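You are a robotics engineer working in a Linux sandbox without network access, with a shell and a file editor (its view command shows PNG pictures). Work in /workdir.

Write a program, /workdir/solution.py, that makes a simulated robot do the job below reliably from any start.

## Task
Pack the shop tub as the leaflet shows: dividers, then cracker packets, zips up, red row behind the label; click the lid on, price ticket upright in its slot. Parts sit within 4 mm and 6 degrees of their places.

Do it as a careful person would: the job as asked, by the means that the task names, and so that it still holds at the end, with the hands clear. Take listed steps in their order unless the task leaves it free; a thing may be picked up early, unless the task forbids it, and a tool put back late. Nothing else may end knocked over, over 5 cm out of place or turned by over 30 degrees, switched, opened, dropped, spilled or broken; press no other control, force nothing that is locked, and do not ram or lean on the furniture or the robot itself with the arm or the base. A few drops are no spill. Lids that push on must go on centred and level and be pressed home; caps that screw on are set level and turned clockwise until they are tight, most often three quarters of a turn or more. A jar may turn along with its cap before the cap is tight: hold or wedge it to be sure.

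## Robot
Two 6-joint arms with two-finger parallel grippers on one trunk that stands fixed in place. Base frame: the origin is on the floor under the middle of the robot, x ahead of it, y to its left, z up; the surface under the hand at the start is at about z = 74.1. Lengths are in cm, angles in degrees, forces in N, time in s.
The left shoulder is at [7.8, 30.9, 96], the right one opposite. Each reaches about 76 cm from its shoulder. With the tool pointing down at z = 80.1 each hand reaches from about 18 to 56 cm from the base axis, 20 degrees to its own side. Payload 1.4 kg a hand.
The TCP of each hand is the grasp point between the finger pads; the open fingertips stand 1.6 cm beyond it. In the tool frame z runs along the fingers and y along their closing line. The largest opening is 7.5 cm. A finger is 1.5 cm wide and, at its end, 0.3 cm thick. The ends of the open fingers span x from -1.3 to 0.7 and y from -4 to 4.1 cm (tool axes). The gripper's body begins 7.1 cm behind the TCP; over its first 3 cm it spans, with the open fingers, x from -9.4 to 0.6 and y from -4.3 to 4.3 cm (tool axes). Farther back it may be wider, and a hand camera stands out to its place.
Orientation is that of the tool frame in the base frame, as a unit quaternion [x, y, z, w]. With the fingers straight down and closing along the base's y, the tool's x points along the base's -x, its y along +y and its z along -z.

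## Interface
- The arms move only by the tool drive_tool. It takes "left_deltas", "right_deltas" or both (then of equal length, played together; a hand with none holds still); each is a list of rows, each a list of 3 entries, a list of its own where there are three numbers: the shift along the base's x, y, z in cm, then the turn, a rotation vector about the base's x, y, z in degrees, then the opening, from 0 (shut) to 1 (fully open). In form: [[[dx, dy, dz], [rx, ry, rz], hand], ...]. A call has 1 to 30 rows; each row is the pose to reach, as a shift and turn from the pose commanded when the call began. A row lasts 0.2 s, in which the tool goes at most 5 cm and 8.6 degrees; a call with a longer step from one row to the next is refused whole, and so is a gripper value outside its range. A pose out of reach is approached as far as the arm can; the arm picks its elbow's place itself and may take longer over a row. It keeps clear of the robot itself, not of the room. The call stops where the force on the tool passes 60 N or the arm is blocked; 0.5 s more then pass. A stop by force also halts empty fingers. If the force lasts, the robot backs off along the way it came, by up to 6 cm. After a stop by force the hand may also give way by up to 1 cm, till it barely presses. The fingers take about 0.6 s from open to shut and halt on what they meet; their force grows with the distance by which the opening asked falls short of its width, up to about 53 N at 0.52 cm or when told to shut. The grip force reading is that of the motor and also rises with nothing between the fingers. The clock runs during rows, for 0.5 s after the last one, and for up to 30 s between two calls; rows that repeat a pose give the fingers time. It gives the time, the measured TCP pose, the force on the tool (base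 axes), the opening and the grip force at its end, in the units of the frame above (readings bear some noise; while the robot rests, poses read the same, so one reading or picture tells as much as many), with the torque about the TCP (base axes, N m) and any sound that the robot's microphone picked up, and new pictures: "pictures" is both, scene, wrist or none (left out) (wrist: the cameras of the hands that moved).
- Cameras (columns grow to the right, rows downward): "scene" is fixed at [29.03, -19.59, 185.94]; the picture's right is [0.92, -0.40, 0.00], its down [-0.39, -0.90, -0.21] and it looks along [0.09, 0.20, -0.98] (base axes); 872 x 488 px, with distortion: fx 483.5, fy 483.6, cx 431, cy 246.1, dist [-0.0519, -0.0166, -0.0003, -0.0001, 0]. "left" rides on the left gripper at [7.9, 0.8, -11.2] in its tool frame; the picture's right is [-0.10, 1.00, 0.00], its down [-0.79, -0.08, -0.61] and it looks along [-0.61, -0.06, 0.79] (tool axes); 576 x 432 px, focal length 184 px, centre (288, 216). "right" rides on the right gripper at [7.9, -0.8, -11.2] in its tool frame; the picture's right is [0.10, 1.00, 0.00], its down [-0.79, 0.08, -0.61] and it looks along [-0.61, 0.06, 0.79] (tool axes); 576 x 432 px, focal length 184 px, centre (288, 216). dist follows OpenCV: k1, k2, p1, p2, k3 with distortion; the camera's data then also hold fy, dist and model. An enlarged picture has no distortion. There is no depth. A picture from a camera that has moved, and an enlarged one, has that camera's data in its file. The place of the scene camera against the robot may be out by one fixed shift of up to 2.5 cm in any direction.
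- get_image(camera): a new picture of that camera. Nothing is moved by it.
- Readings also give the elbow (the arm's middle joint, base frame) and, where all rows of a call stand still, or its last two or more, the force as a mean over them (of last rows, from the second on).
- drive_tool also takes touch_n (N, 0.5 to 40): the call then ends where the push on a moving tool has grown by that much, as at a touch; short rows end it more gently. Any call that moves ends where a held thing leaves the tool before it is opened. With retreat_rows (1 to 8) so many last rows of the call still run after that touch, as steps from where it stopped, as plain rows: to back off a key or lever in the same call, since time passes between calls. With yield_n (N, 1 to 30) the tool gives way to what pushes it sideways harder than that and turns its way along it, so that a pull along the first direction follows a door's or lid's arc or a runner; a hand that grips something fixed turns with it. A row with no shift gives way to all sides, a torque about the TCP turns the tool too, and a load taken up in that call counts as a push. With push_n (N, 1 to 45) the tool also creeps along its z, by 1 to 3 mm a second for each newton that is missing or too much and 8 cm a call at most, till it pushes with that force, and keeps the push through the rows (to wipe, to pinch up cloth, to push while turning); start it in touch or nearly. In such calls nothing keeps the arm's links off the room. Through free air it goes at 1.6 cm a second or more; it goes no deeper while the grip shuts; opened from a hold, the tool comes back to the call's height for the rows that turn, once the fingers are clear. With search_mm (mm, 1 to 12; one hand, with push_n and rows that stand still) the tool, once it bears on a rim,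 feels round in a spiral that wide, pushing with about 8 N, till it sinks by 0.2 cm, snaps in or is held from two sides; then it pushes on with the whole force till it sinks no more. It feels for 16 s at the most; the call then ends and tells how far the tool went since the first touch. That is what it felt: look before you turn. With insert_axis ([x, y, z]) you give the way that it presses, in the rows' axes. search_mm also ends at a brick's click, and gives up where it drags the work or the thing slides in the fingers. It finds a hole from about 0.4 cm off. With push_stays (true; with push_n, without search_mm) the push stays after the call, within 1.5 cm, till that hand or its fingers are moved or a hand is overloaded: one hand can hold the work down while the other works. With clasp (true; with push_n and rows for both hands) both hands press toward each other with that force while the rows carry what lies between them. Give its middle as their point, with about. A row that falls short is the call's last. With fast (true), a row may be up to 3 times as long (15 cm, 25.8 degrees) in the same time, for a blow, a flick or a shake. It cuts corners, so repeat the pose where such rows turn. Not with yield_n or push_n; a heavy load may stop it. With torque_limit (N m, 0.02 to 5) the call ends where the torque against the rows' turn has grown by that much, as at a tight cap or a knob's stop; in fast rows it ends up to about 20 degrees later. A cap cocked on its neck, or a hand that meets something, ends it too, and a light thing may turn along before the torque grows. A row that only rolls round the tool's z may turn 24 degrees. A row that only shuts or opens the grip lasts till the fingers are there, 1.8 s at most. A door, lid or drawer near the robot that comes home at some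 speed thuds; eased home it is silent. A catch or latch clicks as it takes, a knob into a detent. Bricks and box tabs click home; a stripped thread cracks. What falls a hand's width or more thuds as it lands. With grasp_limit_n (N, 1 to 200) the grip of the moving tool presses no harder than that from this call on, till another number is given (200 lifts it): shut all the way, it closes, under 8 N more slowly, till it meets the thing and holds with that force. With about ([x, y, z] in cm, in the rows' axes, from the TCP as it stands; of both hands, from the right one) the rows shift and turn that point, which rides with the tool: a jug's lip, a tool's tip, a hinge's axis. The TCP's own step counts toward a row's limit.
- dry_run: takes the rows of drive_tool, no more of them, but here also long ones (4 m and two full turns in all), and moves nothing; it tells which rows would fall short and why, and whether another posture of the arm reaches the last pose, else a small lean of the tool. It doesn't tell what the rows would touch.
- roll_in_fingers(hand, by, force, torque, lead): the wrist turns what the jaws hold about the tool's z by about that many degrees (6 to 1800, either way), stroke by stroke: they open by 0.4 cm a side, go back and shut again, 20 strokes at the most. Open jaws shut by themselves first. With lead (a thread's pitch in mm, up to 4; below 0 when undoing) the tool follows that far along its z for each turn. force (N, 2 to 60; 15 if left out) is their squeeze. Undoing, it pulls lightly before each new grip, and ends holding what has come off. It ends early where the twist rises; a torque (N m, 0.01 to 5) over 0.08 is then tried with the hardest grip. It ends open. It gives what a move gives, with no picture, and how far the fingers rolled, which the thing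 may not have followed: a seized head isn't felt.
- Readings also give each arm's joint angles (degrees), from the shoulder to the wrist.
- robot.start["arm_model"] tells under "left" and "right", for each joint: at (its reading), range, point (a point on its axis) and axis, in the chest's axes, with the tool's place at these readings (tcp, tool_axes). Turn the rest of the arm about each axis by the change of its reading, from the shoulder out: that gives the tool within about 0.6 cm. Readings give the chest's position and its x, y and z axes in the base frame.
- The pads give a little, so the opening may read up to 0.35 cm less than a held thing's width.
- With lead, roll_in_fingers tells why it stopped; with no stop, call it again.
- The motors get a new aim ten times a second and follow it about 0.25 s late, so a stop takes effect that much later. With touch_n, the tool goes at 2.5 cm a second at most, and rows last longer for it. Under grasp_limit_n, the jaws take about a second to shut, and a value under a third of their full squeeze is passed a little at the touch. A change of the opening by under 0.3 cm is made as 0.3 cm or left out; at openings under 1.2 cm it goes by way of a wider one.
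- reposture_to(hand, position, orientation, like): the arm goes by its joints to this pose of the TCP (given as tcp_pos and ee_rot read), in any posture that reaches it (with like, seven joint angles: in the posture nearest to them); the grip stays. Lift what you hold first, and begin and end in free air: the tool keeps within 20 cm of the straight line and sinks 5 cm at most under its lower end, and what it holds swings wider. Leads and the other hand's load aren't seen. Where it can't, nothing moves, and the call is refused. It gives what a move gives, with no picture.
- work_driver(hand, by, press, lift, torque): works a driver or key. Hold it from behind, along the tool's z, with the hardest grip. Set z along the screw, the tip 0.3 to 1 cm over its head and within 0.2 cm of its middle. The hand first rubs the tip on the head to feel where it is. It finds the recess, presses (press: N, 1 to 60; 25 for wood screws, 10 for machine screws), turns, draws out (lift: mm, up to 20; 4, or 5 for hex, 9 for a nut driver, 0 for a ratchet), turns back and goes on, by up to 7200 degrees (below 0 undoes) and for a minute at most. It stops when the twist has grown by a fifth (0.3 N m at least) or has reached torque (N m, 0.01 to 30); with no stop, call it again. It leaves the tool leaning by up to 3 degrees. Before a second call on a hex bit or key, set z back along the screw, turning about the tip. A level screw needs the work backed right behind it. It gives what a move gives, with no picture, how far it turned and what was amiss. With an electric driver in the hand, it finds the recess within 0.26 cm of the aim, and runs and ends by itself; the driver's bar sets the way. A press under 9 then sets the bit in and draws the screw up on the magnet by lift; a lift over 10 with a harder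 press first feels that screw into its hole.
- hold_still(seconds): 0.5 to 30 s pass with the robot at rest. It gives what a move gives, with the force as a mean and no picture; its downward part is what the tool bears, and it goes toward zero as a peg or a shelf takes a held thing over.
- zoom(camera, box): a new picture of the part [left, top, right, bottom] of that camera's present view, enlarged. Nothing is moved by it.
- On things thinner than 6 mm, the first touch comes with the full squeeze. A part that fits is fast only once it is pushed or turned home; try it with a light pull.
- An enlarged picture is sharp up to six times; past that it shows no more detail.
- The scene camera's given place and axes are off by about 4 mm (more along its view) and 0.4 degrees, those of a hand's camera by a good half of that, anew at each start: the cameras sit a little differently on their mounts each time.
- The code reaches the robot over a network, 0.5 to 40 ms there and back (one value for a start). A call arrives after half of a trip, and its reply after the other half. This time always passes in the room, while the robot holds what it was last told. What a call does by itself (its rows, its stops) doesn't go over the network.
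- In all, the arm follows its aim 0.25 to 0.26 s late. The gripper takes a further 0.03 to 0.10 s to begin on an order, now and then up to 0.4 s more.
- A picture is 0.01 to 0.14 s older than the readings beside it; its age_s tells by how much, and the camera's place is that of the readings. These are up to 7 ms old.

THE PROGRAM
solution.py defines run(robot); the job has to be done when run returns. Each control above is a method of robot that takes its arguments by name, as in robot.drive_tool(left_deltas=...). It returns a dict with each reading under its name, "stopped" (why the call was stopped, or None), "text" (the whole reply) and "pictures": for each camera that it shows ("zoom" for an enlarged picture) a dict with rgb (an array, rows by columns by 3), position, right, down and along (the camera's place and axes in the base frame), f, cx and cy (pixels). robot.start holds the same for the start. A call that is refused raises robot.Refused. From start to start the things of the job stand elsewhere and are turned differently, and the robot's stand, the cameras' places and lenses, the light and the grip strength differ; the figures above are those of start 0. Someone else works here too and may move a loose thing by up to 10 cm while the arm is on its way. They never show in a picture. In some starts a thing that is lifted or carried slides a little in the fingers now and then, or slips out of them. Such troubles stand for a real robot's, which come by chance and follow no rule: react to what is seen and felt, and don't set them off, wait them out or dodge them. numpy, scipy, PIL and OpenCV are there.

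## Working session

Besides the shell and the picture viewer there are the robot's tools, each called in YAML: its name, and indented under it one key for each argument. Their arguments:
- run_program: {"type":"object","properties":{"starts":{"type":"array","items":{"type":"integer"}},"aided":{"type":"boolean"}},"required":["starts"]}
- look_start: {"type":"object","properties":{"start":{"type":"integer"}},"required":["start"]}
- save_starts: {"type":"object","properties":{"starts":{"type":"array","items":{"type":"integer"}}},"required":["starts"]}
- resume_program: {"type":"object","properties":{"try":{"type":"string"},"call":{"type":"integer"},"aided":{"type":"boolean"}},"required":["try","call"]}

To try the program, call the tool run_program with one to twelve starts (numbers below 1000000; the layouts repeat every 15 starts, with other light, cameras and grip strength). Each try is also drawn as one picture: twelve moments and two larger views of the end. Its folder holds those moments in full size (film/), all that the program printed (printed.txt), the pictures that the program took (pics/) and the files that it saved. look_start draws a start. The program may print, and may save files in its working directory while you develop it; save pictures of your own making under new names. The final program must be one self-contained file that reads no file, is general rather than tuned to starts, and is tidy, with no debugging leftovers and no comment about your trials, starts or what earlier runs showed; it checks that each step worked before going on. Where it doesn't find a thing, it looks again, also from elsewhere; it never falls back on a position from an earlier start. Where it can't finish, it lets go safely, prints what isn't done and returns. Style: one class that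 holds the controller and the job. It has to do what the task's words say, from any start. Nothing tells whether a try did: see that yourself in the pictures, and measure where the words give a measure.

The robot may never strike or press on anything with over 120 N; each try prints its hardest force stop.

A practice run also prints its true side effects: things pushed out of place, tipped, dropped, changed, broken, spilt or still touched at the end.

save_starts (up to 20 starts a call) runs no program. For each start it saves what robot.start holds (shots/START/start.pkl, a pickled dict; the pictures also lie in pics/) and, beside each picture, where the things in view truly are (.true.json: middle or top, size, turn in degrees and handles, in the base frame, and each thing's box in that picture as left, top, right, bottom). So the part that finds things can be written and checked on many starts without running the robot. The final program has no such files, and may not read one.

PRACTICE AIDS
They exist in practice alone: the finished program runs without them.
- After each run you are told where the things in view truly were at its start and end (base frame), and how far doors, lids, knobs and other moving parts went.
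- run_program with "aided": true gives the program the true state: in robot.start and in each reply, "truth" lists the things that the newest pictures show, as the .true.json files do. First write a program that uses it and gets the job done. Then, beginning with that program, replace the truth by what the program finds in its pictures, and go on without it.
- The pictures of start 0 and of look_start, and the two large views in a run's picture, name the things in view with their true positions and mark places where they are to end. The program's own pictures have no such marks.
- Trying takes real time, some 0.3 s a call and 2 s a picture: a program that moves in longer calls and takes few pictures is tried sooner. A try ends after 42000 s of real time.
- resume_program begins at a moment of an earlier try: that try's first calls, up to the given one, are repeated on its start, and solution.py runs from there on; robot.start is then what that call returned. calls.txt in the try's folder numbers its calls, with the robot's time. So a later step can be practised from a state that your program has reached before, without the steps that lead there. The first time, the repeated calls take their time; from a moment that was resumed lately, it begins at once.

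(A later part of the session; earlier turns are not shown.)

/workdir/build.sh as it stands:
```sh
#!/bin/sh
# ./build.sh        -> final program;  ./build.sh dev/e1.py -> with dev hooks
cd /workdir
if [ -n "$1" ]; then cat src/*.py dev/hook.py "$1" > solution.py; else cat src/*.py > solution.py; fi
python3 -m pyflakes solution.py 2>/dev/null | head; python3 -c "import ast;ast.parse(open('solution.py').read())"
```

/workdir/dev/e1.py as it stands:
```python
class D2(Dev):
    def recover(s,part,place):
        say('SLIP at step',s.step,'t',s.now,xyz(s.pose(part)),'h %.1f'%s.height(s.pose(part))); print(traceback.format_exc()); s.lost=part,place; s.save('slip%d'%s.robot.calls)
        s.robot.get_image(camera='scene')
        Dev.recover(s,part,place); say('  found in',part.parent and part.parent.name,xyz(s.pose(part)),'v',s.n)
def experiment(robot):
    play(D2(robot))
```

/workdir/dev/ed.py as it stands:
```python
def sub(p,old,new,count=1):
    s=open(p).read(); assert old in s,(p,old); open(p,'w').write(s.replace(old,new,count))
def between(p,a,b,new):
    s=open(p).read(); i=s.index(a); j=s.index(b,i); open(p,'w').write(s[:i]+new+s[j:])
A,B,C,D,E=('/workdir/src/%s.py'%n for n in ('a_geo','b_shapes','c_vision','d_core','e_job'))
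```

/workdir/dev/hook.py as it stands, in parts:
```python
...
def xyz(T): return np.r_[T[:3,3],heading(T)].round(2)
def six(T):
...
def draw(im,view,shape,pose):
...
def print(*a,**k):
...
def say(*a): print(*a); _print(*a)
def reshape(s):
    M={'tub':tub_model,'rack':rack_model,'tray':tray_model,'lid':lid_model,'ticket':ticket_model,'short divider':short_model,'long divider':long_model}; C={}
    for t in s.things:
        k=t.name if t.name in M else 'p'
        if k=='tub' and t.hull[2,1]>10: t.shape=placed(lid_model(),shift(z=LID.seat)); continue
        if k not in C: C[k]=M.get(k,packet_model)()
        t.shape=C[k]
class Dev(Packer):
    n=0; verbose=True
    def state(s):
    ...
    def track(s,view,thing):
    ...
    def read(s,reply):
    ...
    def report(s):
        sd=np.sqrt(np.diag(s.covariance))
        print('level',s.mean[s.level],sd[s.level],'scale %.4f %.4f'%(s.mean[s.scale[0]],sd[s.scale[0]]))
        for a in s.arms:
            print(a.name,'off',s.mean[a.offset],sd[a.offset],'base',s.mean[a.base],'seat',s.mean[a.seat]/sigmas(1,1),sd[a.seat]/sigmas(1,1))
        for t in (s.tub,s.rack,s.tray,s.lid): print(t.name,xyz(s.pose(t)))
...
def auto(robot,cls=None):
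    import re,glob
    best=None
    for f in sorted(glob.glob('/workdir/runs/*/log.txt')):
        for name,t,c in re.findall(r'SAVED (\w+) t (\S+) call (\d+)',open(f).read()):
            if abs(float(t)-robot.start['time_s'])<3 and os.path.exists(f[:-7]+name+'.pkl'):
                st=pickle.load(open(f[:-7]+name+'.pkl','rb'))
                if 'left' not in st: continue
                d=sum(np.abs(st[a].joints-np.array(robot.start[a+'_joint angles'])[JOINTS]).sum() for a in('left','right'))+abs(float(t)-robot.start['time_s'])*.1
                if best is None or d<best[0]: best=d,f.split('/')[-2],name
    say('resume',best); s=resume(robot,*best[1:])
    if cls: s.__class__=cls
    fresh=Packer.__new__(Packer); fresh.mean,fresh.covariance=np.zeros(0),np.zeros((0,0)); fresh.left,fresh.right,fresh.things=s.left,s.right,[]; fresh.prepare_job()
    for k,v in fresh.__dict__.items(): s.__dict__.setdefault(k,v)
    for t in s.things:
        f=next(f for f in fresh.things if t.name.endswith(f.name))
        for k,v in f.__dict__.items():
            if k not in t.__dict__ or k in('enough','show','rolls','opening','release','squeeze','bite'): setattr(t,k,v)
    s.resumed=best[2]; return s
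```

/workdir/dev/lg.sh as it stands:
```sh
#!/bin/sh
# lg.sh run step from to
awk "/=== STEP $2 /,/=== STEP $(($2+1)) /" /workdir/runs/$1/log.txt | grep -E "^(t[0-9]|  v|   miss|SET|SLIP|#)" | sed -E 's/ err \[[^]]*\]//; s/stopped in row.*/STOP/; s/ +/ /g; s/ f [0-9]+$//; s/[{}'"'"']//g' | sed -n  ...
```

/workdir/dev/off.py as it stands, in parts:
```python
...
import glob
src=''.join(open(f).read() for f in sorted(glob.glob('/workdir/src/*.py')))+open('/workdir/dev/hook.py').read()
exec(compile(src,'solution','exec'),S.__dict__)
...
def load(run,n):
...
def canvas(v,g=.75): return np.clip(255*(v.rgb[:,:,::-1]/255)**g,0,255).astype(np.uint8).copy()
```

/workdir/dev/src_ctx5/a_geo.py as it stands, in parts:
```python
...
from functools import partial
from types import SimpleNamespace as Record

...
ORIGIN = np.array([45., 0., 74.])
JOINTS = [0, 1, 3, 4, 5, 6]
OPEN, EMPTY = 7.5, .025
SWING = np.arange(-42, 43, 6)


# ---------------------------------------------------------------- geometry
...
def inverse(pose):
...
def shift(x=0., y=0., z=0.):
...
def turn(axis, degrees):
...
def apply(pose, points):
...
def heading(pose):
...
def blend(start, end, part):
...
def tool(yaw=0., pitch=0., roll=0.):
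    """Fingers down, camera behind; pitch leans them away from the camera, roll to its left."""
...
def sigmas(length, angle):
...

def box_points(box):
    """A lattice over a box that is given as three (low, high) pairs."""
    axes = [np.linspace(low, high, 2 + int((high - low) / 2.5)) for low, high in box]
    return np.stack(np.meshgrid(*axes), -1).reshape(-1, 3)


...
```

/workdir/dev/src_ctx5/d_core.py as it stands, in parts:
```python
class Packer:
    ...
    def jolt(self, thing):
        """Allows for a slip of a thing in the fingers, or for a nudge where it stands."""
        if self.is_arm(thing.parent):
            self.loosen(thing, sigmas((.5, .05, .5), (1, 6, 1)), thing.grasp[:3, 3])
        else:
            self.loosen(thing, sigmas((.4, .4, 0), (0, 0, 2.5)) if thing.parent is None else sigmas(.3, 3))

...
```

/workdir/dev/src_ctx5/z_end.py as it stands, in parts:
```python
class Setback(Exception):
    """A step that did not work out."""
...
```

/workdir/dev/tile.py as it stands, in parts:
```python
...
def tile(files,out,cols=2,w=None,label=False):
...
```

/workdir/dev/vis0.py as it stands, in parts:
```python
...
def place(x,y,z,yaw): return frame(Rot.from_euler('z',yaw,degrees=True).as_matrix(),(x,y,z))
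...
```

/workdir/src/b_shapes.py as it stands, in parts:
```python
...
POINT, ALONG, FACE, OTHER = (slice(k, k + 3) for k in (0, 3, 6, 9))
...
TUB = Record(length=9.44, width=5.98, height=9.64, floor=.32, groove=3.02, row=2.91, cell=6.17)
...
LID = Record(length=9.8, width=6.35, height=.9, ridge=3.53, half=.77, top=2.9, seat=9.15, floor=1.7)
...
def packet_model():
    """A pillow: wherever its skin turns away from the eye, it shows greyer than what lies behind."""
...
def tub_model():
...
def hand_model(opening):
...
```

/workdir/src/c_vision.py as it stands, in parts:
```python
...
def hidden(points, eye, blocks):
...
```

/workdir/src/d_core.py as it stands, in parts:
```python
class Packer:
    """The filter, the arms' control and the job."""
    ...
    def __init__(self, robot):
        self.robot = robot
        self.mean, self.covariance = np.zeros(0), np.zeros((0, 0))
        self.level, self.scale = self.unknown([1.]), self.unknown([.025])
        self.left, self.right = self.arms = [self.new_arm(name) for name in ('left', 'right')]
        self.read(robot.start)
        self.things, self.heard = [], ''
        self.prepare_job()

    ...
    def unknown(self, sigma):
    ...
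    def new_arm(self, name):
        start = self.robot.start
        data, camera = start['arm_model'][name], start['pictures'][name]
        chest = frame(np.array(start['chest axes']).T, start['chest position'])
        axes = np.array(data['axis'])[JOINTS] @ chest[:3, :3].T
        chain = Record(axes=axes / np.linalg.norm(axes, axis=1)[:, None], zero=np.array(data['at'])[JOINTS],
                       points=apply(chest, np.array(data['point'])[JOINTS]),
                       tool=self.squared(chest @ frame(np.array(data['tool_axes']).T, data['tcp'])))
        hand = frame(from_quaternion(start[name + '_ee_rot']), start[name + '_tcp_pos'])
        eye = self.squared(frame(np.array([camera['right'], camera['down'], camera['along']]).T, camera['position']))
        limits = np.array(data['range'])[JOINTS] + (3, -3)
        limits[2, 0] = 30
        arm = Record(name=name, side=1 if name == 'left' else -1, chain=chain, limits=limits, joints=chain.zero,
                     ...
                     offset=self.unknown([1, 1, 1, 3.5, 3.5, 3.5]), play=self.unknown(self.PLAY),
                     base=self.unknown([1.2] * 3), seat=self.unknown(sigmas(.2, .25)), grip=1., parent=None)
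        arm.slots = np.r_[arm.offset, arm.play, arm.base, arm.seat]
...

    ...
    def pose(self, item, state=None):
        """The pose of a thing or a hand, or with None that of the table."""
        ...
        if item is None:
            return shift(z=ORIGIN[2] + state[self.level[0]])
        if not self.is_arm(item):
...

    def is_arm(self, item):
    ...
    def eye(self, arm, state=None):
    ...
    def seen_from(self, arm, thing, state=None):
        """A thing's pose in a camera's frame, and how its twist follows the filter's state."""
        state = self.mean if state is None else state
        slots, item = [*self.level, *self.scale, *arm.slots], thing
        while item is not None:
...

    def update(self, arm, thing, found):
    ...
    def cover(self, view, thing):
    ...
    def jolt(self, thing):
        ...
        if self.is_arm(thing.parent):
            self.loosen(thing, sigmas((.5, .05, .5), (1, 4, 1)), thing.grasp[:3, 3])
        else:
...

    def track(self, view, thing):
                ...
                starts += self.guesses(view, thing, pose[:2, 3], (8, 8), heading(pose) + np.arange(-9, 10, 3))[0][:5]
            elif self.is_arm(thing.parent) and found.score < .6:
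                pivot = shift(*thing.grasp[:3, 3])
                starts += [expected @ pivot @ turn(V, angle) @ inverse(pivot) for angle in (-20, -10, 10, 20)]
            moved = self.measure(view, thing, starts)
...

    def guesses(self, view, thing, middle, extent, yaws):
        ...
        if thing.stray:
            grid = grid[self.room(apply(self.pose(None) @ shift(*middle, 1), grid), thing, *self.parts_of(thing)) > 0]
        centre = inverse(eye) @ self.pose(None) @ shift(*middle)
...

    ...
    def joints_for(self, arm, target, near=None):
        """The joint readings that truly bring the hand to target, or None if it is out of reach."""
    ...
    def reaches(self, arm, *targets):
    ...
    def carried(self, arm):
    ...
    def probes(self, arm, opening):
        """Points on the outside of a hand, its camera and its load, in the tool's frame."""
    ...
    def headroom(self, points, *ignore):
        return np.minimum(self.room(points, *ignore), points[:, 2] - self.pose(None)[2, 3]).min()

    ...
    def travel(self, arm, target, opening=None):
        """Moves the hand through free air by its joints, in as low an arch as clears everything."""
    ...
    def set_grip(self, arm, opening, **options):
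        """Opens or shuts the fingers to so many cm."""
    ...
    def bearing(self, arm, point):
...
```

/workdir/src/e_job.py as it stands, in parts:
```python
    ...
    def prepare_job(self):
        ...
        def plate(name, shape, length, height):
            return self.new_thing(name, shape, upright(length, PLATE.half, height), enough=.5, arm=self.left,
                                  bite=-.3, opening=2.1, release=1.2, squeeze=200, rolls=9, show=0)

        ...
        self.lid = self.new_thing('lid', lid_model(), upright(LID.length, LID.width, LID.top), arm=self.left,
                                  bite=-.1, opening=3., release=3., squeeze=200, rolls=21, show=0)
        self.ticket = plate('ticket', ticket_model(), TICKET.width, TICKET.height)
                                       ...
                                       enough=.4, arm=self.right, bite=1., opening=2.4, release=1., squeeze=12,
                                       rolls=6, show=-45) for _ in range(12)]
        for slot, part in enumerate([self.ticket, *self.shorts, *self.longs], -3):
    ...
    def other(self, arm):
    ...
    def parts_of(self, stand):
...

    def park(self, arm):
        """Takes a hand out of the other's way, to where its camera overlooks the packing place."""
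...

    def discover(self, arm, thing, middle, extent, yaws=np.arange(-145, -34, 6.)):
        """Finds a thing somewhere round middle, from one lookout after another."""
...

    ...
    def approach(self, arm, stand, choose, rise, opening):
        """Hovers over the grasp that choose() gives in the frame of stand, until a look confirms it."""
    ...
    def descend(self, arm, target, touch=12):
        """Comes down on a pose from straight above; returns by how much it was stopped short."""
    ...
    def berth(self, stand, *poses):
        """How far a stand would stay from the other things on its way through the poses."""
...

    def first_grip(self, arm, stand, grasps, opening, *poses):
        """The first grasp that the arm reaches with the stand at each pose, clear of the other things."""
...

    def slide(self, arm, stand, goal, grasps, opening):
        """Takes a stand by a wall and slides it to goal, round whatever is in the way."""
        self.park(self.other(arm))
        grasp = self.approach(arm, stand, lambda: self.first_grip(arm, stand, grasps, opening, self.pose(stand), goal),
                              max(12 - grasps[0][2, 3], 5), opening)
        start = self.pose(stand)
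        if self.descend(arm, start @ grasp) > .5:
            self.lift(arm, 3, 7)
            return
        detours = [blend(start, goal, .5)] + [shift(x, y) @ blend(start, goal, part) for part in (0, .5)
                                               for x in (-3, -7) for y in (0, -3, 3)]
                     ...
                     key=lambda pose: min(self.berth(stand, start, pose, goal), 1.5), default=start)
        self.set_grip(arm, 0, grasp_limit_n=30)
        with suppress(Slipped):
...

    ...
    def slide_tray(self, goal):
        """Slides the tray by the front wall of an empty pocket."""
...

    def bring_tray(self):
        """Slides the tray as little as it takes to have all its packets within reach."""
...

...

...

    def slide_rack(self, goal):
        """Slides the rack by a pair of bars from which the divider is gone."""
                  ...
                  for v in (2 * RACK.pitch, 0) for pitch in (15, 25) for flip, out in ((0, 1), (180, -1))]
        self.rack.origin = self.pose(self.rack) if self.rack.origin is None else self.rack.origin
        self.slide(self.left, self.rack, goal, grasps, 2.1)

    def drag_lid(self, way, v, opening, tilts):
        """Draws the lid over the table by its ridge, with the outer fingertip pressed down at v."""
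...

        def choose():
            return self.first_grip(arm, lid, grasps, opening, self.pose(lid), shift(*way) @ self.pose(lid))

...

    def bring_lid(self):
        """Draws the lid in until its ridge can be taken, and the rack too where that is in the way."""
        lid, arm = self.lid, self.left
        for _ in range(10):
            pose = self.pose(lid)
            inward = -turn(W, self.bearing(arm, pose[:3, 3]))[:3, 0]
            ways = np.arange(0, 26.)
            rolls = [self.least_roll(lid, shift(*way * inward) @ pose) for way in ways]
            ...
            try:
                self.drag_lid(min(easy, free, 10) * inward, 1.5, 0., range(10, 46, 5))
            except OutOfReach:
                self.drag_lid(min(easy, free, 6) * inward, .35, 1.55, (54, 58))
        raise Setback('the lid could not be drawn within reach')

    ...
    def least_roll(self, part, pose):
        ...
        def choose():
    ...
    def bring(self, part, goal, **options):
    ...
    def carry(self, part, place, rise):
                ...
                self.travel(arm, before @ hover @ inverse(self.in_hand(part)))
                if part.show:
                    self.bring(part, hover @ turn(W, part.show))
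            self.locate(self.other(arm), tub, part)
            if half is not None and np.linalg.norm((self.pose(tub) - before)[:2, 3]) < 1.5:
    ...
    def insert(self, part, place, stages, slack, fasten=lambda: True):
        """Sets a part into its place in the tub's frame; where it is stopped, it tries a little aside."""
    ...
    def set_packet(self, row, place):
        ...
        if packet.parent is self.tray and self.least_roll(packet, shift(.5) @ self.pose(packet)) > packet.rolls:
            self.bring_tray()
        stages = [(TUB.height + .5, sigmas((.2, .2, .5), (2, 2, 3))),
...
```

View /tmp/a.png

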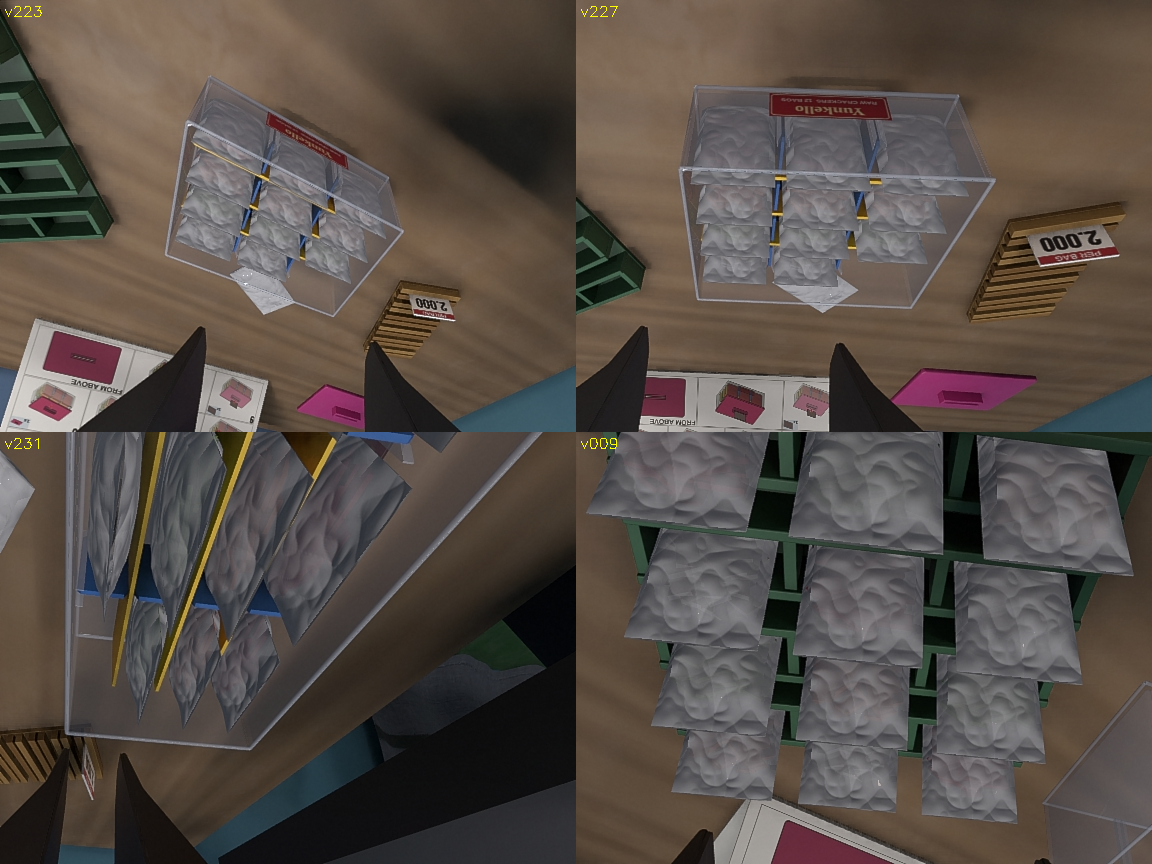

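```bash
cd /workdir && cp -r src dev/src_ctx6 && cat > /tmp/t1.py <<'E'
import sys; sys.path.insert(0,'/workdir/dev')
from off import *
s,v=load('041_start35',120)
arm=s.left; tub=s.pose(s.tub); pk=packet_model(); tb=tub_model()
hand=hand_model(1.2).blocks+(-.5,.5)
res=[]
cells=[shift(u,(r-1.5)*TUB.row,TUB.floor+h) for u in(-6.17,0,6.17) for r in (0,3) for h in (10.1,6)]
P=np.vstack([apply(tub@c,pk.edges[::12,POINT]) for c in cells]); T=apply(tub,tb.edges[::4,POINT])
rp=s.probes(s.right,2.4)
R=np.vstack([apply(tub@c@shift(z=9.5)@tool(180,15),rp) for c in cells])
from scipy.spatial import cKDTree
kd=cKDTree(R)
for x in (10,13,16,19,22):
  for y in (3,6,9,12,15,18):
    for z in (98,102,106):
      for yaw in (-90,-75,-60,-45,-30,-15):
        for pitch in (0,10,20,30,40,50):
          p=shift(x,y,z)@tool(yaw,pitch); eye=p@arm.mount
          ok=1
          for Q in (P,T):
            c=apply(inverse(eye),Q); sp=c[:,:2]/c[:,2:]*184
            vis=(np.abs(sp)<(275,205)).all(1)&~hidden(apply(inverse(p),Q),arm.mount[:3,3].copy(),hand)
            ok=min(ok,vis.mean())
          if ok<.97: continue
          e=apply(inverse(tub),eye[:3,3])-(0,0,12); az=np.degrees(np.arctan2(-e[0],-e[1])); d=np.linalg.norm(e)
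          res.append((az+d*.7,az,d,x,y,z,yaw,pitch,ok))
res.sort(); n=0
for r in res:
    p=shift(*r[3:6])@tool(*r[6:8]); j=s.joints_for(arm,p)
    if j is None: continue
    gap=kd.query(apply(p,s.probes(arm,1.2)))[0].min()
    if gap<6: continue
    print(np.round(r,1),j.round(),round(gap,1)); n+=1
    if n>24: break
E
python3 /tmp/t1.py
```

```text
[ 39.3  14.9  34.7  19.    3.   98.  -15.   50.    1. ] [ 82. -13. 122.  48. 135.  56.] 6.4
[ 40.4  14.9  36.4  19.    3.  102.  -15.   50.    1. ] [ 82. -13. 113.  57. 135.  56.] 6.3
[ 41.   13.7  39.   16.    3.  102.  -15.   50.    1. ] [ 89. -12. 111.  65. 137.  66.] 9.3
[ 41.7  12.6  41.6  13.    3.  102.  -15.   50.    1. ] [ 96.  -9. 108.  73. 139.  77.] 12.3
[ 42.3  13.7  40.9  16.    3.  106.  -15.   50.    1. ] [ 89. -10. 100.  74. 137.  66.] 9.4
[ 42.5  14.9  39.4  19.    3.  106.  -15.   40.    1. ] [ 76.  -8.  95.  73. 124.  55.] 6.2
[ 42.7  11.7  44.3  10.    3.  102.  -15.   50.    1. ] [104.  -6. 105.  81. 140.  88.] 15.3
[ 42.9  13.6  41.8  16.    3.  106.  -15.   40.    1. ] [ 83.  -8.  94.  78. 126.  63.] 9.2
[ 43.   12.6  43.4  13.    3.  106.  -15.   50.    1. ] [ 96.  -8.  97.  82. 139.  77.] 12.4
[ 43.5  12.6  44.2  13.    3.  106.  -15.   40.    1. ] [ 90.  -6.  93.  84. 128.  71.] 12.1
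[ 44.8  20.   35.6  19.    6.   98.  -15.   50.    1. ] [ 81. -21. 127.  49. 134.  55.] 6.3
[ 45.3  21.3  34.3  19.    3.   98.  -30.   50.    1. ] [ 78. -22. 130.  35. 125.  36.] 6.3
[ 45.3  19.5  36.9  16.    3.   98.  -30.   50.    1. ] [ 86. -21. 129.  41. 130.  44.] 9.1
[ 45.6  17.9  39.6  13.    3.   98.  -30.   50.    1. ] [ 95. -20. 127.  48. 134.  54.] 12.1
[ 46.   19.9  37.2  19.    6.  102.  -15.   50.    1. ] [ 81. -20. 118.  58. 134.  55.] 6.4
[ 46.1  18.3  39.7  16.    6.  102.  -15.   50.    1. ] [ 89. -19. 116.  67. 137.  66.] 9.4
[ 46.2  16.6  42.3  10.    3.   98.  -30.   50.    1. ] [103. -16. 124.  55. 137.  64.] 15.0
[ 46.4  19.5  38.5  16.    3.  102.  -30.   50.    1. ] [ 86. -21. 119.  50. 130.  44.] 9.3
[ 46.6  16.9  42.3  13.    6.  102.  -15.   50.    1. ] [ 97. -15. 113.  76. 139.  79.] 12.4
[ 46.6  17.9  41.   13.    3.  102.  -30.   50.    1. ] [ 95. -19. 117.  57. 134.  54.] 12.3
[ 47.   17.8  41.7  13.    3.  102.  -30.   40.    1. ] [ 89. -15. 110.  63. 123.  52.] 11.3
[ 47.2  16.6  43.7  10.    3.  102.  -30.   50.    1. ] [103. -16. 114.  64. 137.  64.] 15.3
[ 47.2  15.7  45.   10.    6.  102.  -15.   50.    1. ] [106. -11. 110.  84. 140.  91.] 15.4
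[ 47.4  18.3  41.6  16.    6.  106.  -15.   50.    1. ] [ 89. -17. 105.  76. 137.  66.] 9.4
[ 47.5  16.5  44.3  10.    3.  102.  -30.   40.    1. ] [ 96. -14. 109.  68. 126.  60.] 14.1
```

```bash
cd /workdir && cat > /tmp/p.py <<'E'
import sys; sys.path.insert(0,'/workdir/dev')
from ed import *
import re
sub(A,"SWING = np.arange(-42, 43, 6)\n","SWING = np.arange(-42, 43, 6)\nSIDE_POST, FRONT_POST = (28, 25, 106, -34, 42), (16, 3, 102, -15, 50)\n")
sub(A,"def box_points(box):","def on_table(x=0., y=0.):\n    return shift(x, y, ORIGIN[2])\n\n\ndef box_points(box):")
sub(D,"self.level, self.scale = self.unknown([1.]), self.unknown([.025])","self.scale = self.unknown([.025])")
sub(D,"base=self.unknown([1.2] * 3), seat=self.unknown(sigmas(.2, .25)), grip=1., parent=None)",
 "base=self.unknown([1.6, 1.6, 1.6] if name == 'left' else [0, 0, 1.6]),\n                     seat=self.unknown(sigmas(.2, .25)), grip=1., parent=None)")
sub(D,"return shift(z=ORIGIN[2] + state[self.level[0]])","return on_table()")
sub(D,"[*self.level, *self.scale, *arm.slots]","[*self.scale, *arm.slots]")
sub(D,"apply(self.pose(None) @ shift(*middle, 1), grid)","apply(on_table(*middle), grid + W)")
for f in (D,E):
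    s=open(f).read(); s=s.replace("self.pose(None) @ shift(","on_table(").replace("self.pose(None)[2, 3]","ORIGIN[2]"); open(f,'w').write(s)
sub(D,"""            elif self.is_arm(thing.parent) and found.score < .6:
                pivot = shift(*thing.grasp[:3, 3])
                starts += [expected @ pivot @ turn(V, angle) @ inverse(pivot) for angle in (-20, -10, 10, 20)]""",
"""            elif self.is_arm(thing.parent):
                pivot = shift(*thing.grasp[:3, 3])
                starts += [expected @ pivot @ turn(V, angle) @ inverse(pivot) for angle in range(-27, 28, 6)]""")
sub(D,"sigmas((.5, .05, .5), (1, 4, 1))","sigmas((.5, .05, .5), (1, 6, 1))")
sub(E,"rolls=9, show=0","rolls=9, post=SIDE_POST"); sub(E,"rolls=21, show=0","rolls=21, post=SIDE_POST"); sub(E,"show=-45","post=FRONT_POST")
between(E,"    def park(","    def discover",'''    def park(self, arm, post=SIDE_POST):
        """Takes a hand out of the other's way, to where its camera overlooks the packing place."""
        x, y, z, yaw, pitch = post
        pose = shift(x, y * arm.side, z) @ tool(yaw * arm.side, pitch)
        if np.linalg.norm(self.pose(arm)[:3, 3] - pose[:3, 3]) > 3:
            self.travel(arm, pose, None if self.carried(arm) else 1.2)

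''')
sub(E,"""        self.park(self.other(arm))
        grasp = self.approach(arm, stand, choose, 5., part.opening)""","""        self.park(self.other(arm), part.post)
        grasp = self.approach(arm, stand, choose, 5., part.opening)""")
sub(E,"""                if part.show:
                    self.bring(part, hover @ turn(W, part.show))
""","")
H='/workdir/dev/hook.py'
sub(H,"print('level',s.mean[s.level],sd[s.level],'scale","print('scale")
sub(H,"'show','rolls'","'post','rolls'")
sub(H,"def reshape(s):\n","""def reshape(s):
    if hasattr(s,'level'):
        for a in s.arms: s.mean[a.base[2]]-=s.mean[s.level[0]]*(1+s.mean[s.scale[0]])
        J=np.eye(len(s.mean)); J[s.level[0]]=0
        for a in s.arms: J[a.base[2],s.level[0]]=-1
        s.covariance=J@s.covariance@J.T; del s.level
        for p in [s.site]+[getattr(t,'origin',None) for t in s.things]:
            if p is not None: p[2,3]=74
""")
E
python3 /tmp/p.py; grep -n "level\|pose(None)" src/*.py
cat > /tmp/t2.py <<'E'
import sys; sys.path.insert(0,'/workdir/dev')
from off import *
ims=[]
for n in (202,203,204,205):
    s,v=load('041_start31',n); p=s.carried(s.right); s.track(v,s.tub); b=s.pose(p); ok=s.track(v,p); print(n,ok,six(inverse(b)@s.pose(p)))
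    im=canvas(v); s.cover(v,p); draw(im,v,p.shape,s.seen_from(v.arm,p)[0]); ims.append(im)
tile(ims,'/tmp/a.png',2,500)
E
python3 /tmp/t2.py; sh dev/lg.sh 041_start31 16 1 40 | grep -n "v20[0-6]"
```

```text
src/b_shapes.py:147:    levels = [(1.7, .4, -1.6, .45), (.4, -.9, -2.7, .7), (-.9, -2.4, -3.9, 1.25), (-2.4, -4, -5.2, 1.8),
src/b_shapes.py:150:              for low, high, back, thick in levels for side in (-1, 1)]
202 False [0. 0. 0. 0. 0. 0.]
203 True [ 0.8  -0.02 -0.08 -0.07 -3.7   0.  ]
204 True [  1.66   0.01   0.22  -0.02 -11.66  -0.06]
205 True [ 1.43 -0.01  0.21 -0.12 -9.33  0.29]
```

View /tmp/a.png

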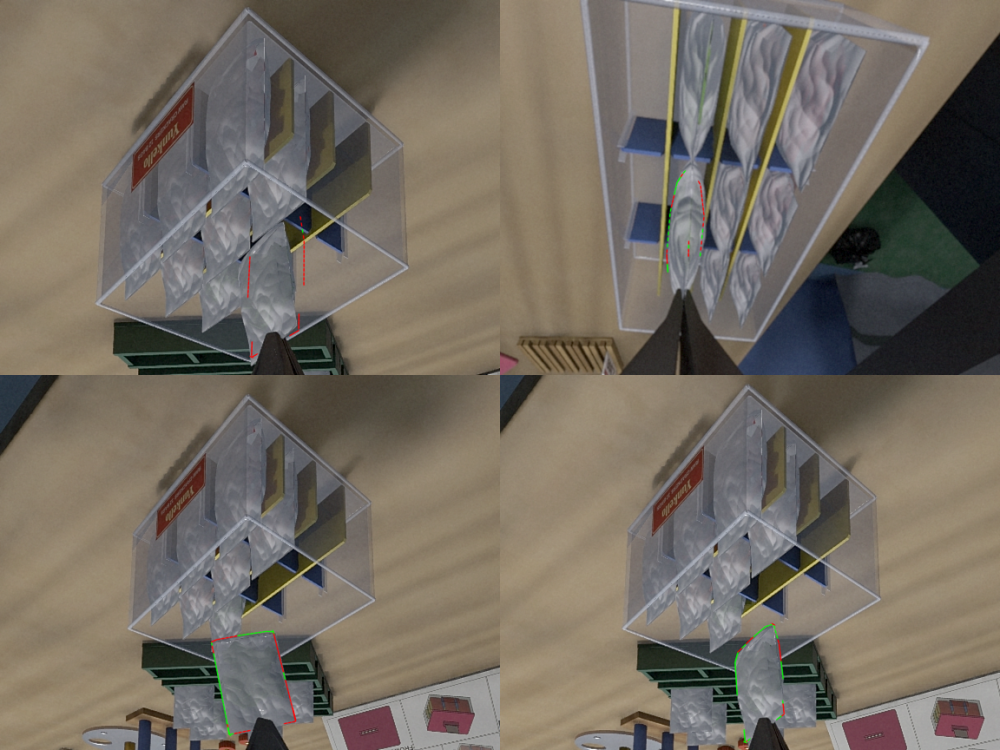

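```bash
cd /workdir && sed -i 's/for z in (98,102,106)/for z in (102,105,108,111,114)/; s/res.append((az+d\*.7,az,d,x,y,z,yaw,pitch,ok))/c=eye[:3,3]; bg=c[0]+(41.4-c[0])*(c[2]-74)\/(c[2]-74-15); res.append((az*.5+d*.7+max(bg-58,0),az,d,x,y,z,yaw,pitch,bg))/' /tmp/t1.py && python3 /tmp/t1.py | head -16
```

```text
[ 40.7  14.9  41.6  19.    3.  108.  -15.   30.   62.1] [ 71.  -1.  80.  85. 114.  52.] 6.3
[ 41.8  33.9  35.5  16.    3.  102.  -90.   10.   57.7] [ 70.   4.  88.  80.  86. -19.] 6.9
[ 42.6  20.9  41.3  19.    3.  108.  -30.   30.   61.3] [ 69.  -5.  84.  78. 108.  35.] 6.2
[ 42.7  14.9  40.8  19.    3.  108.  -15.   40.   64.7] [ 76.  -6.  88.  78. 124.  55.] 6.4
[ 43.   30.4  37.3  13.    3.  102.  -90.   10.   59.7] [ 76.   2.  90.  80.  87. -14.] 9.9
[ 43.3  26.8  42.7  19.    3.  111.  -45.   30.   58. ] [ 67.  -4.  76.  81. 101.  19.] 7.2
[ 43.8  26.8  40.6  19.    3.  108.  -45.   30.   60. ] [ 67.  -7.  87.  74. 101.  19.] 6.4
[ 43.8  20.1  42.3  19.    6.  108.  -15.   30.   62.1] [ 69.  -7.  86.  84. 114.  50.] 6.4
[ 43.9  31.4  40.3  19.    3.  108.  -60.   20.   56.7] [64.  1. 76. 84. 91.  4.] 6.4
[ 44.   28.4  42.1  16.    3.  108.  -60.   20.   58.4] [70. -1. 79. 84. 93.  9.] 9.0
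[ 44.2  32.8  38.6  16.    3.  105.  -75.   20.   58.7] [69. -4. 89. 76. 88. -6.] 8.3
[ 44.3  32.6  39.5  19.    3.  108.  -60.   30.   58.3] [64. -8. 88. 72. 92.  4.] 6.8
[ 44.4  27.6  38.9  13.    3.  102.  -75.   10.   61.4] [75.  2. 90. 79. 90.  0.] 8.5
[ 44.6  21.1  40.4  19.    3.  108.  -30.   40.   63.7] [ 74. -12.  94.  68. 116.  36.] 6.4
[ 44.7  28.4  40.   16.    3.  105.  -60.   20.   60.5] [70. -4. 89. 76. 93.  9.] 7.7
[ 44.9  32.8  40.8  16.    3.  108.  -75.   20.   56.8] [69. -1. 79. 84. 88. -6.] 9.5
```

```bash
cd /workdir && cat > /tmp/p.py <<'E'
import sys; sys.path.insert(0,'/workdir/dev')
from ed import *
sub(A,"(16, 3, 102, -15, 50)","(16, 3, 108, -60, 20)")
E
python3 /tmp/p.py; python3 - <<'E'
import cv2,sys,glob
sys.path.insert(0,'/workdir/dev')
from tile import tile
ims=[]
for n in range(15):
    f=glob.glob('/workdir/shots/%d/pics/*scene.png'%n)[0]; im=cv2.imread(f)[130:488,400:760].copy(); cv2.putText(im,str(n),(4,24),0,.8,(0,255,255),2); ims.append(im)
tile(ims,'/tmp/a.png',5,300)
E
```

```text
(no output)
```

View /tmp/a.png

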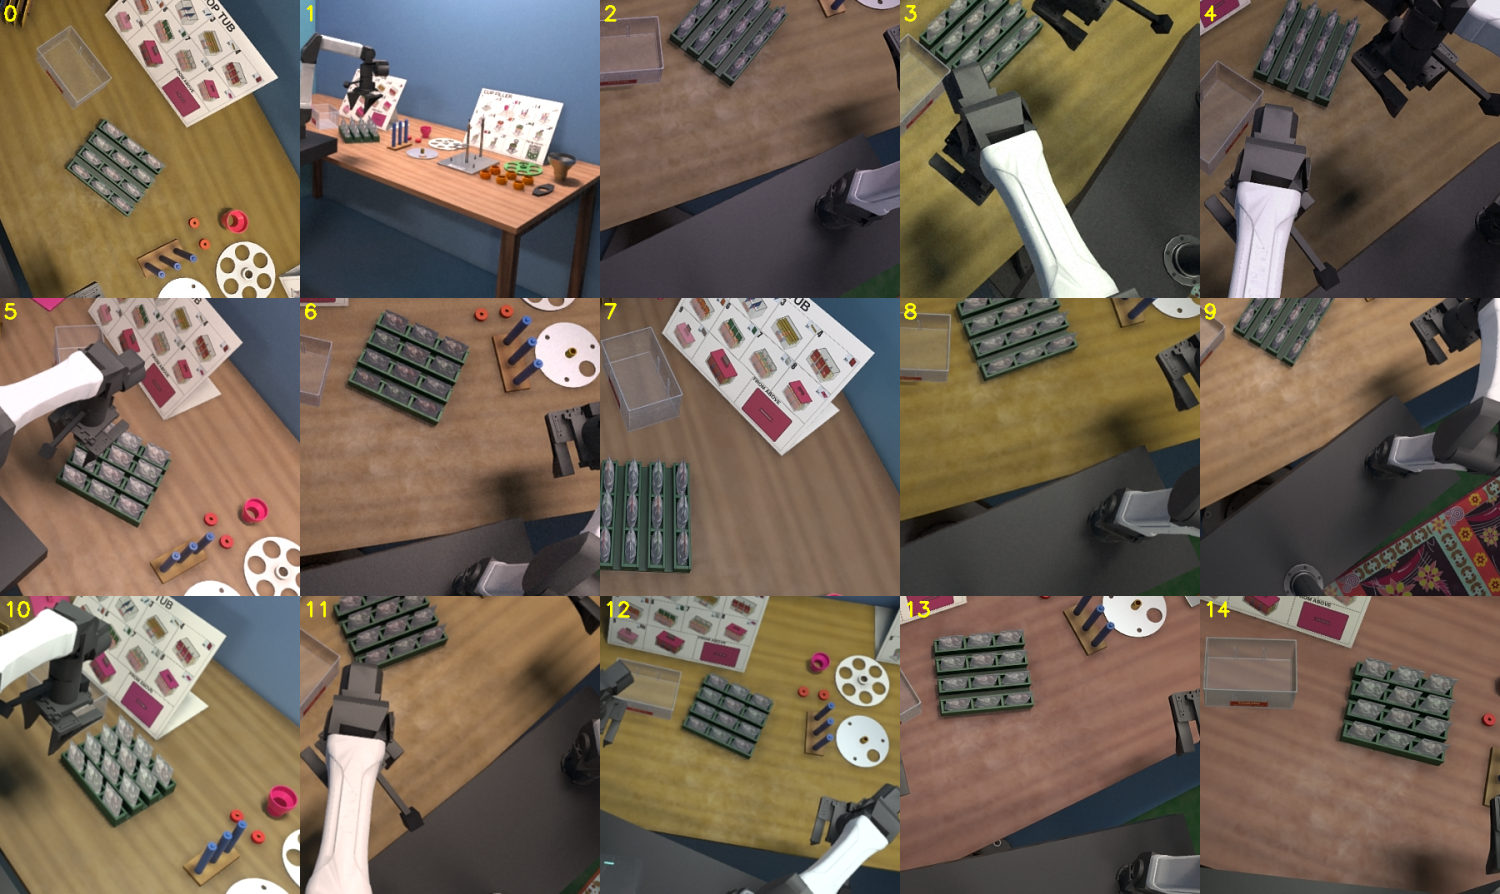

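```bash
cd /workdir && cat > /tmp/p.py <<'E'
import sys; sys.path.insert(0,'/workdir/dev')
from ed import *
between(E,"    def bring_tray(","    def slide_rack",'''    def bring_tray(self, packet):
        """Slides the tray as little as it takes to have all its packets within reach, or at least this one."""
        tray, start = self.tray, self.pose(self.tray)
        moves = sorted(product(range(-14, 1, 2), range(-10, 5, 2), (0, -12, 12)),
                       key=lambda move: np.linalg.norm(np.multiply(move, (1, 1.5, .4))))
        goals = [shift(x, y) @ start @ turn(W, angle) for x, y, angle in moves[1:]]
        for wanted, spare in ((self.parts_of(tray), 2.), ([packet], 1.)):
            for goal in goals:
                if (self.berth(tray, goal) > 1.5 and self.berth(tray, start, self.detours(tray, goal)[0], goal) > 1
                        and all(self.least_roll(part, shift(spare) @ goal @ part.base) <= part.rolls
                                for part in wanted[::-1])):
                    return self.slide_tray(goal)
        raise Setback('the %s cannot be brought within reach' % packet.name)

''')
sub(E,"""        self.rack.origin = self.pose(self.rack) if self.rack.origin is None else self.rack.origin
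""","")
sub(E,"""        start = self.pose(stand)
        if self.descend(""","""        start = self.pose(stand)
        stand.origin = start if stand.origin is None else stand.origin
        if self.descend(""")
between(E,"        detours = [blend","        self.set_grip(arm, 0, grasp_limit_n=30)","""        detour = next((pose for pose in self.detours(stand, goal) if self.reaches(arm, pose @ grasp)), start)
""")
sub(E,"    def first_grip(",'''    def detours(self, stand, goal):
        """Poses by way of which a stand may slide to goal, those that keep clear of the other things first."""
        start = self.pose(stand)
        poses = [blend(start, goal, .5), shift(y=goal[1, 3] - start[1, 3]) @ start, shift(goal[0, 3] - start[0, 3]) @ start]
        poses += [shift(x, y) @ blend(start, goal, part) for part in (0, .5) for x in (-3, -7) for y in (0, -3, 3)]
        return sorted(poses, key=lambda pose: -min(self.berth(stand, start, pose, goal), 1.5))

    def first_grip(''')
sub(E,"self.bring_tray()","self.bring_tray(packet)")
sub(A,"from types","from itertools import product\nfrom types")
E
python3 /tmp/p.py
cat > /tmp/t3.py <<'E'
import sys,time; sys.path.insert(0,'/workdir/dev')
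from off import *
for run in '029_start15 029_start16 029_start17 029_start18 041_start34 041_start35 029_start21 041_start22 041_start23 041_start24 029_start25 041_start26 041_start12 029_start28 041_start29'.split():
    f='/workdir/runs/%s/s01.pkl'%run
    if not os.path.exists(f): print(run,'none'); continue
    s=Packer.__new__(Packer); s.__dict__.update(pickle.load(open(f,'rb'))); reshape(s)
    for p in s.packets: p.rolls=6; p.bite=1.
    rolls=[s.least_roll(p,shift(.5)@s.pose(p)) for p in s.packets]
    print(run,xyz(s.pose(s.tray)),xyz(s.pose(s.tub)),rolls,'%.1f'%s.berth(s.tray,s.pose(s.tray)))
    if max(rolls)>6:
        s.slide_tray=lambda g: print('    goal',xyz(g)-xyz(s.pose(s.tray)),'berth %.1f'%s.berth(s.tray,g))
        t=time.time()
        try: s.bring_tray(s.packets[11-int(np.argmax(rolls[::-1]))])
        except Setback as e: print(e)
        print('    %.1fs'%(time.time()-t))
E
python3 /tmp/t3.py
```

```text
029_start15 [ 51.7  -26.82  74.01 -62.22] [ 36.98  -1.    74.   -89.62] [0, 0, 0, 0, 0, 0, 0, 0, 0, 0, 0, 3] 6.2
029_start16 [  52.71  -26.94   74.   -130.37] [ 36.86  -1.09  74.   -90.1 ] [0, 0, 0, 0, 0, 0, 0, 0, 0, 3, 0, 0] 6.9
029_start17 [ 49.63 -33.32  74.   -64.58] [ 37.94  -0.91  74.   -91.11] [0, 0, 0, 0, 0, 0, 0, 0, 0, 0, 0, 0] 9.6
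029_start18 [ 52.6  -17.83  74.01 -95.68] [ 34.01  -0.7   74.   -89.76] [0, 0, 0, 0, 0, 0, 3, 0, 0, 90, 90, 6] 4.1
    goal [ -4.  -2.   0. -12.] berth 1.9
    4.5s
041_start34 [ 55.04 -30.39  74.01 -59.99] [ 37.44  -0.79  74.   -88.87] [0, 0, 0, 0, 0, 0, 0, 0, 3, 3, 6, 90] 9.9
    goal [-4.  0.  0.  0.] berth 8.1
    1.3s
041_start35 [ 42.35 -37.49  74.   -72.68] [ 37.14  -1.09  74.   -90.35] [0, 0, 0, 0, 0, 0, 0, 0, 0, 0, 0, 0] 14.3
029_start21 [  51.32  -32.43   73.99 -129.08] [ 37.    -1.02  74.   -90.18] [0, 0, 0, 0, 0, 0, 0, 0, 0, 6, 0, 0] 8.2
041_start22 [  44.29  -24.82   74.   -105.48] [ 36.36   1.47  74.   -88.92] [0, 0, 0, 0, 0, 0, 0, 0, 0, 0, 0, 0] 4.4
041_start23 [ 48.94 -33.48  74.   -93.21] [ 37.38  -1.26  74.   -91.45] [0, 0, 0, 0, 0, 0, 0, 0, 0, 3, 3, 3] 11.8
041_start24 [ 49.15 -35.97  74.   -68.37] [ 36.79  -0.99  74.   -90.14] [0, 0, 0, 0, 0, 0, 0, 0, 0, 0, 0, 3] 12.5
029_start25 [ 52.58 -27.46  74.   -92.14] [ 36.12  -1.42  74.   -90.83] [0, 0, 0, 0, 0, 0, 0, 0, 0, 3, 3, 3] 5.7
041_start26 [  52.66  -25.93   74.   -105.02] [ 37.16  -0.67  74.   -89.66] [0, 0, 0, 0, 0, 0, 0, 0, 0, 90, 3, 0] 3.6
    goal [-2.  0.  0.  0.] berth 3.5
    0.2s
041_start12 [ 55.83 -14.24  74.   -92.28] [ 37.6   -0.75  74.   -89.53] [0, 0, 0, 3, 0, 0, 90, 90, 6, 90, 90, 90] 3.4
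    goal [-8. -8.  0. 12.] berth 2.2
    7.2s
029_start28 [ 55.25 -13.06  74.   -95.42] [ 35.56  -0.9   74.   -89.95] [0, 0, 0, 0, 0, 0, 90, 3, 0, 90, 90, 90] 4.8
    goal [ -6.  -8.   0. -12.] berth 1.7
    10.4s
041_start29 [ 51.67 -41.3   73.99 -99.19] [ 37.15  -1.15  74.   -90.1 ] [0, 0, 0, 0, 0, 0, 0, 0, 0, 90, 90, 90] 19.0
    goal [-4.  0.  0.  0.] berth 19.0
    1.2s
```

```bash
cd /workdir && cat > /tmp/t4.py <<'E'
import sys,time; sys.path.insert(0,'/workdir/dev')
from off import *
for run,nm in (('041_start33','fail'),('029_start18','s19')):
    s=Packer.__new__(Packer); s.__dict__.update(pickle.load(open('/workdir/runs/%s/%s.pkl'%(run,nm),'rb'))); reshape(s)
    P=s.pose(s.lid); arm=s.left; b=s.bearing(arm,P[:3,3]); out3=turn(W,b)[:3,0]; print(run,xyz(P),b,np.linalg.norm((P[:3,3]-arm.chain.points[0])[:2]),xyz(s.pose(s.rack)),s.mean[s.scale])
    for u,v,z,op,tilt in [(u,.35,LID.top+.5,1.55,t) for t in (54,58,62,66) for u in (0,2,-2)]+[(0,-4.5,LID.height+.5,0,t) for t in (30,40,50)]:
        gs=[shift(u,v,z)@tool(flip,pitch,out*tilt)@shift(0,-out*op/2,-1.6) for pitch in (15,25,5,35) for flip,out in ((0,1),(180,-1))]
        m=[d for d in np.arange(-6,10,.5) if s.first_grip(arm,s.lid,gs,op,shift(*d*out3)@P) is not None]
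        print('  ',u,v,tilt,'margin',(min(m),max(m)) if m else None)
E
python3 /tmp/t4.py; grep "SAVED s19" runs/041_start33/log.txt
```

```text
041_start33 [ 80.3   34.38  74.   -74.86] 3.3765455467479506 74.42773202380478 [  50.65   29.14   73.97 -118.15] [0.03]
   0 0.35 54 margin (np.float64(-6.0), np.float64(-1.0))
   2 0.35 54 margin (np.float64(-6.0), np.float64(-1.5))
   -2 0.35 54 margin (np.float64(-6.0), np.float64(-1.0))
   0 0.35 58 margin (np.float64(-6.0), np.float64(-0.5))
   2 0.35 58 margin (np.float64(-6.0), np.float64(-1.0))
   -2 0.35 58 margin (np.float64(-6.0), np.float64(0.0))
   0 0.35 62 margin (np.float64(-6.0), np.float64(0.0))
   2 0.35 62 margin (np.float64(-6.0), np.float64(0.0))
   -2 0.35 62 margin (np.float64(-6.0), np.float64(0.5))
   0 0.35 66 margin (np.float64(-6.0), np.float64(0.5))
   2 0.35 66 margin (np.float64(-6.0), np.float64(0.0))
   -2 0.35 66 margin (np.float64(-6.0), np.float64(1.0))
   0 -4.5 30 margin (np.float64(-6.0), np.float64(-4.0))
   0 -4.5 40 margin (np.float64(-6.0), np.float64(-0.5))
   0 -4.5 50 margin (np.float64(-6.0), np.float64(2.0))
029_start18 [ 79.84  33.86  73.99 -75.07] 2.9965392672264404 73.93398243920186 [  50.57   29.26   73.97 -118.04] [0.03]
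   0 0.35 54 margin (np.float64(-6.0), np.float64(-1.0))
   2 0.35 54 margin (np.float64(-6.0), np.float64(-1.0))
   -2 0.35 54 margin (np.float64(-6.0), np.float64(-0.5))
   0 0.35 58 margin (np.float64(-6.0), np.float64(0.0))
   2 0.35 58 margin (np.float64(-6.0), np.float64(-0.5))
   -2 0.35 58 margin (np.float64(-6.0), np.float64(0.5))
   0 0.35 62 margin (np.float64(-6.0), np.float64(0.5))
   2 0.35 62 margin (np.float64(-6.0), np.float64(0.0))
   -2 0.35 62 margin (np.float64(-6.0), np.float64(1.0))
   0 0.35 66 margin (np.float64(-6.0), np.float64(1.0))
   2 0.35 66 margin (np.float64(-6.0), np.float64(0.5))
   -2 0.35 66 margin (np.float64(-6.0), np.float64(1.5))
   0 -4.5 30 margin (np.float64(-6.0), np.float64(-3.5))
   0 -4.5 40 margin (np.float64(-6.0), np.float64(-0.5))
   0 -4.5 50 margin (np.float64(-6.0), np.float64(2.5))
SAVED s19 t 692.7 call 526
```

```bash
cd /workdir && cat > /tmp/p.py <<'E'
import sys; sys.path.insert(0,'/workdir/dev')
from ed import *
between(E,"    def drag_lid(","        def choose():\n            return self.first_grip(arm, lid",'''    def drag_lid(self, way, spots, opening, tilts):
        """Draws the lid over the table, with the lower fingertip pressed down from one of the spots."""
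        arm, lid = self.left, self.lid
        grasps = [shift(*spot) @ tool(flip, pitch, out * tilt) @ shift(0, -out * opening / 2, -TIP) for tilt in tilts
                  for spot in spots for pitch in (15, 25, 5, 35) for flip, out in ((0, 1), (180, -1))]

''')
between(E,"            try:\n                self.drag_lid","        raise Setback('the lid could not be drawn",'''            for most, *hook in hooks:
                with suppress(OutOfReach):
                    self.drag_lid(min(easy, free, most) * inward, *hook)
                    break
''')
sub(E,'''        lid, arm = self.lid, self.left
        for _ in range(10):''','''        lid, arm = self.lid, self.left
        behind_ridge = 10, [(0, 1.5, LID.top + .5)], 0., range(10, 46, 5)
        in_slot = 6, [(u, .35, LID.top + .5) for u in (0, -2, 2)], 1.55, (54, 58, 62)
        hooks = behind_ridge, in_slot, (6, [(0, -4.5, LID.height + .7)], 0., (45, 50, 55, 60))
        for _ in range(10):''')
sub(A,"OPEN, EMPTY = 7.5, .025","OPEN, EMPTY, TIP = 7.5, .025, 1.6")
E
python3 /tmp/p.py; cat > dev/e2.py <<'E'
def experiment(robot):
    s=auto(robot); lid=s.lid
    s.park(s.right); s.discover(s.left, lid, s.pose(lid)[:2, 3], (12, 12), heading(s.pose(lid)) + SWING)
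    say(xyz(s.pose(lid)))
    s.drag_lid(-3*U,[(0, -4.5, LID.height + .7)], 0., (45, 50, 55, 60)); say(xyz(s.pose(lid)))
    s.drag_lid(-4*U,[(-2, .35, LID.top + .5)], 1.55, (62,)); say(xyz(s.pose(lid)))
E
./build.sh dev/e2.py
```

```text
(no output)
```

resume_program:
  try: "041_start33"
  call: 526

```text
start 33: the program ran to its end; ended at 728 s after 22 calls; force stops 0; side effects: none; picture: runs/042_start33/film.png
truly, at the start (base frame, cm): shop tub middle [57.9, 5.0, 78.4], turned -95.0 degrees; red cracker packet middle [50.2, -17.9, 78.4], turned -96.0 degrees; red cracker packet middle [60.8, -12.0, 78.4], turned -96.0 degrees; red cracker packet middle [44.5, -24.4, 78.4], turned -96.0 degrees; orange cracker packet middle [46.0, -10.4, 78.4], turned -96.0 degrees; orange cracker packet middle [59.3, -26.0, 78.4], turned -96.0 degrees; orange cracker packet middle [55.1, -18.5, 78.4], turned -96.0 degrees; green cracker packet middle [55.9, -11.5, 78.4], turned -96.0 degrees; green cracker packet middle [45.3, -17.4, 78.4], turned -96.0 degrees; green cracker packet middle [54.4, -25.5, 78.4], turned -96.0 degrees; white cracker packet middle [60.1, -19.0, 78.4], turned -96.0 degrees; white cracker packet middle [51.0, -10.9, 78.4], turned -96.0 degrees; white cracker packet middle [49.5, -24.9, 78.4], turned -96.0 degrees; short divider middle [45.9, 32.4, 76.8], turned -118.0 degrees; short divider middle [48.2, 31.2, 76.8], turned -118.0 degrees; long divider middle [50.4, 30.0, 76.8], turned -118.0 degrees
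truly, at the end (base frame, cm): shop tub middle [36.3, 2.8, 78.4], turned -83.0 degrees; red cracker packet middle [31.7, 2.1, 78.2], turned -83.0 degrees; red cracker packet middle [31.2, 8.5, 78.2], turned -83.0 degrees; red cracker packet middle [32.5, -4.3, 78.2], turned -83.0 degrees; orange cracker packet middle [35.6, -3.8, 78.2], turned -83.0 degrees; orange cracker packet middle [34.1, 8.8, 78.2], turned -83.0 degrees; orange cracker packet middle [34.8, 2.6, 78.2], turned -83.0 degrees; green cracker packet middle [37.7, 2.8, 78.2], turned -83.0 degrees; green cracker packet middle [38.6, -3.3, 78.2], turned -83.0 degrees; green cracker packet middle [37.1, 9.1, 78.2], turned -83.0 degrees; white cracker packet middle [40.0, 9.7, 78.2], turned -83.0 degrees; white cracker packet middle [41.6, -3.1, 78.2], turned -82.0 degrees; white cracker packet middle [40.8, 3.3, 78.2], turned -82.0 degrees; short divider middle [36.6, -0.4, 76.6], turned -173.0 degrees; short divider middle [35.8, 5.9, 76.6], turned -173.0 degrees; long divider middle [39.2, 3.2, 76.6], turned -83.0 degrees
resume (np.float64(0.0), '041_start33', 's19')
[ 80.21  34.46  74.   -74.8 ]
[ 78.42  34.04  74.   -75.35]
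[ 74.56  34.17  74.   -74.52]
real 26 s
```

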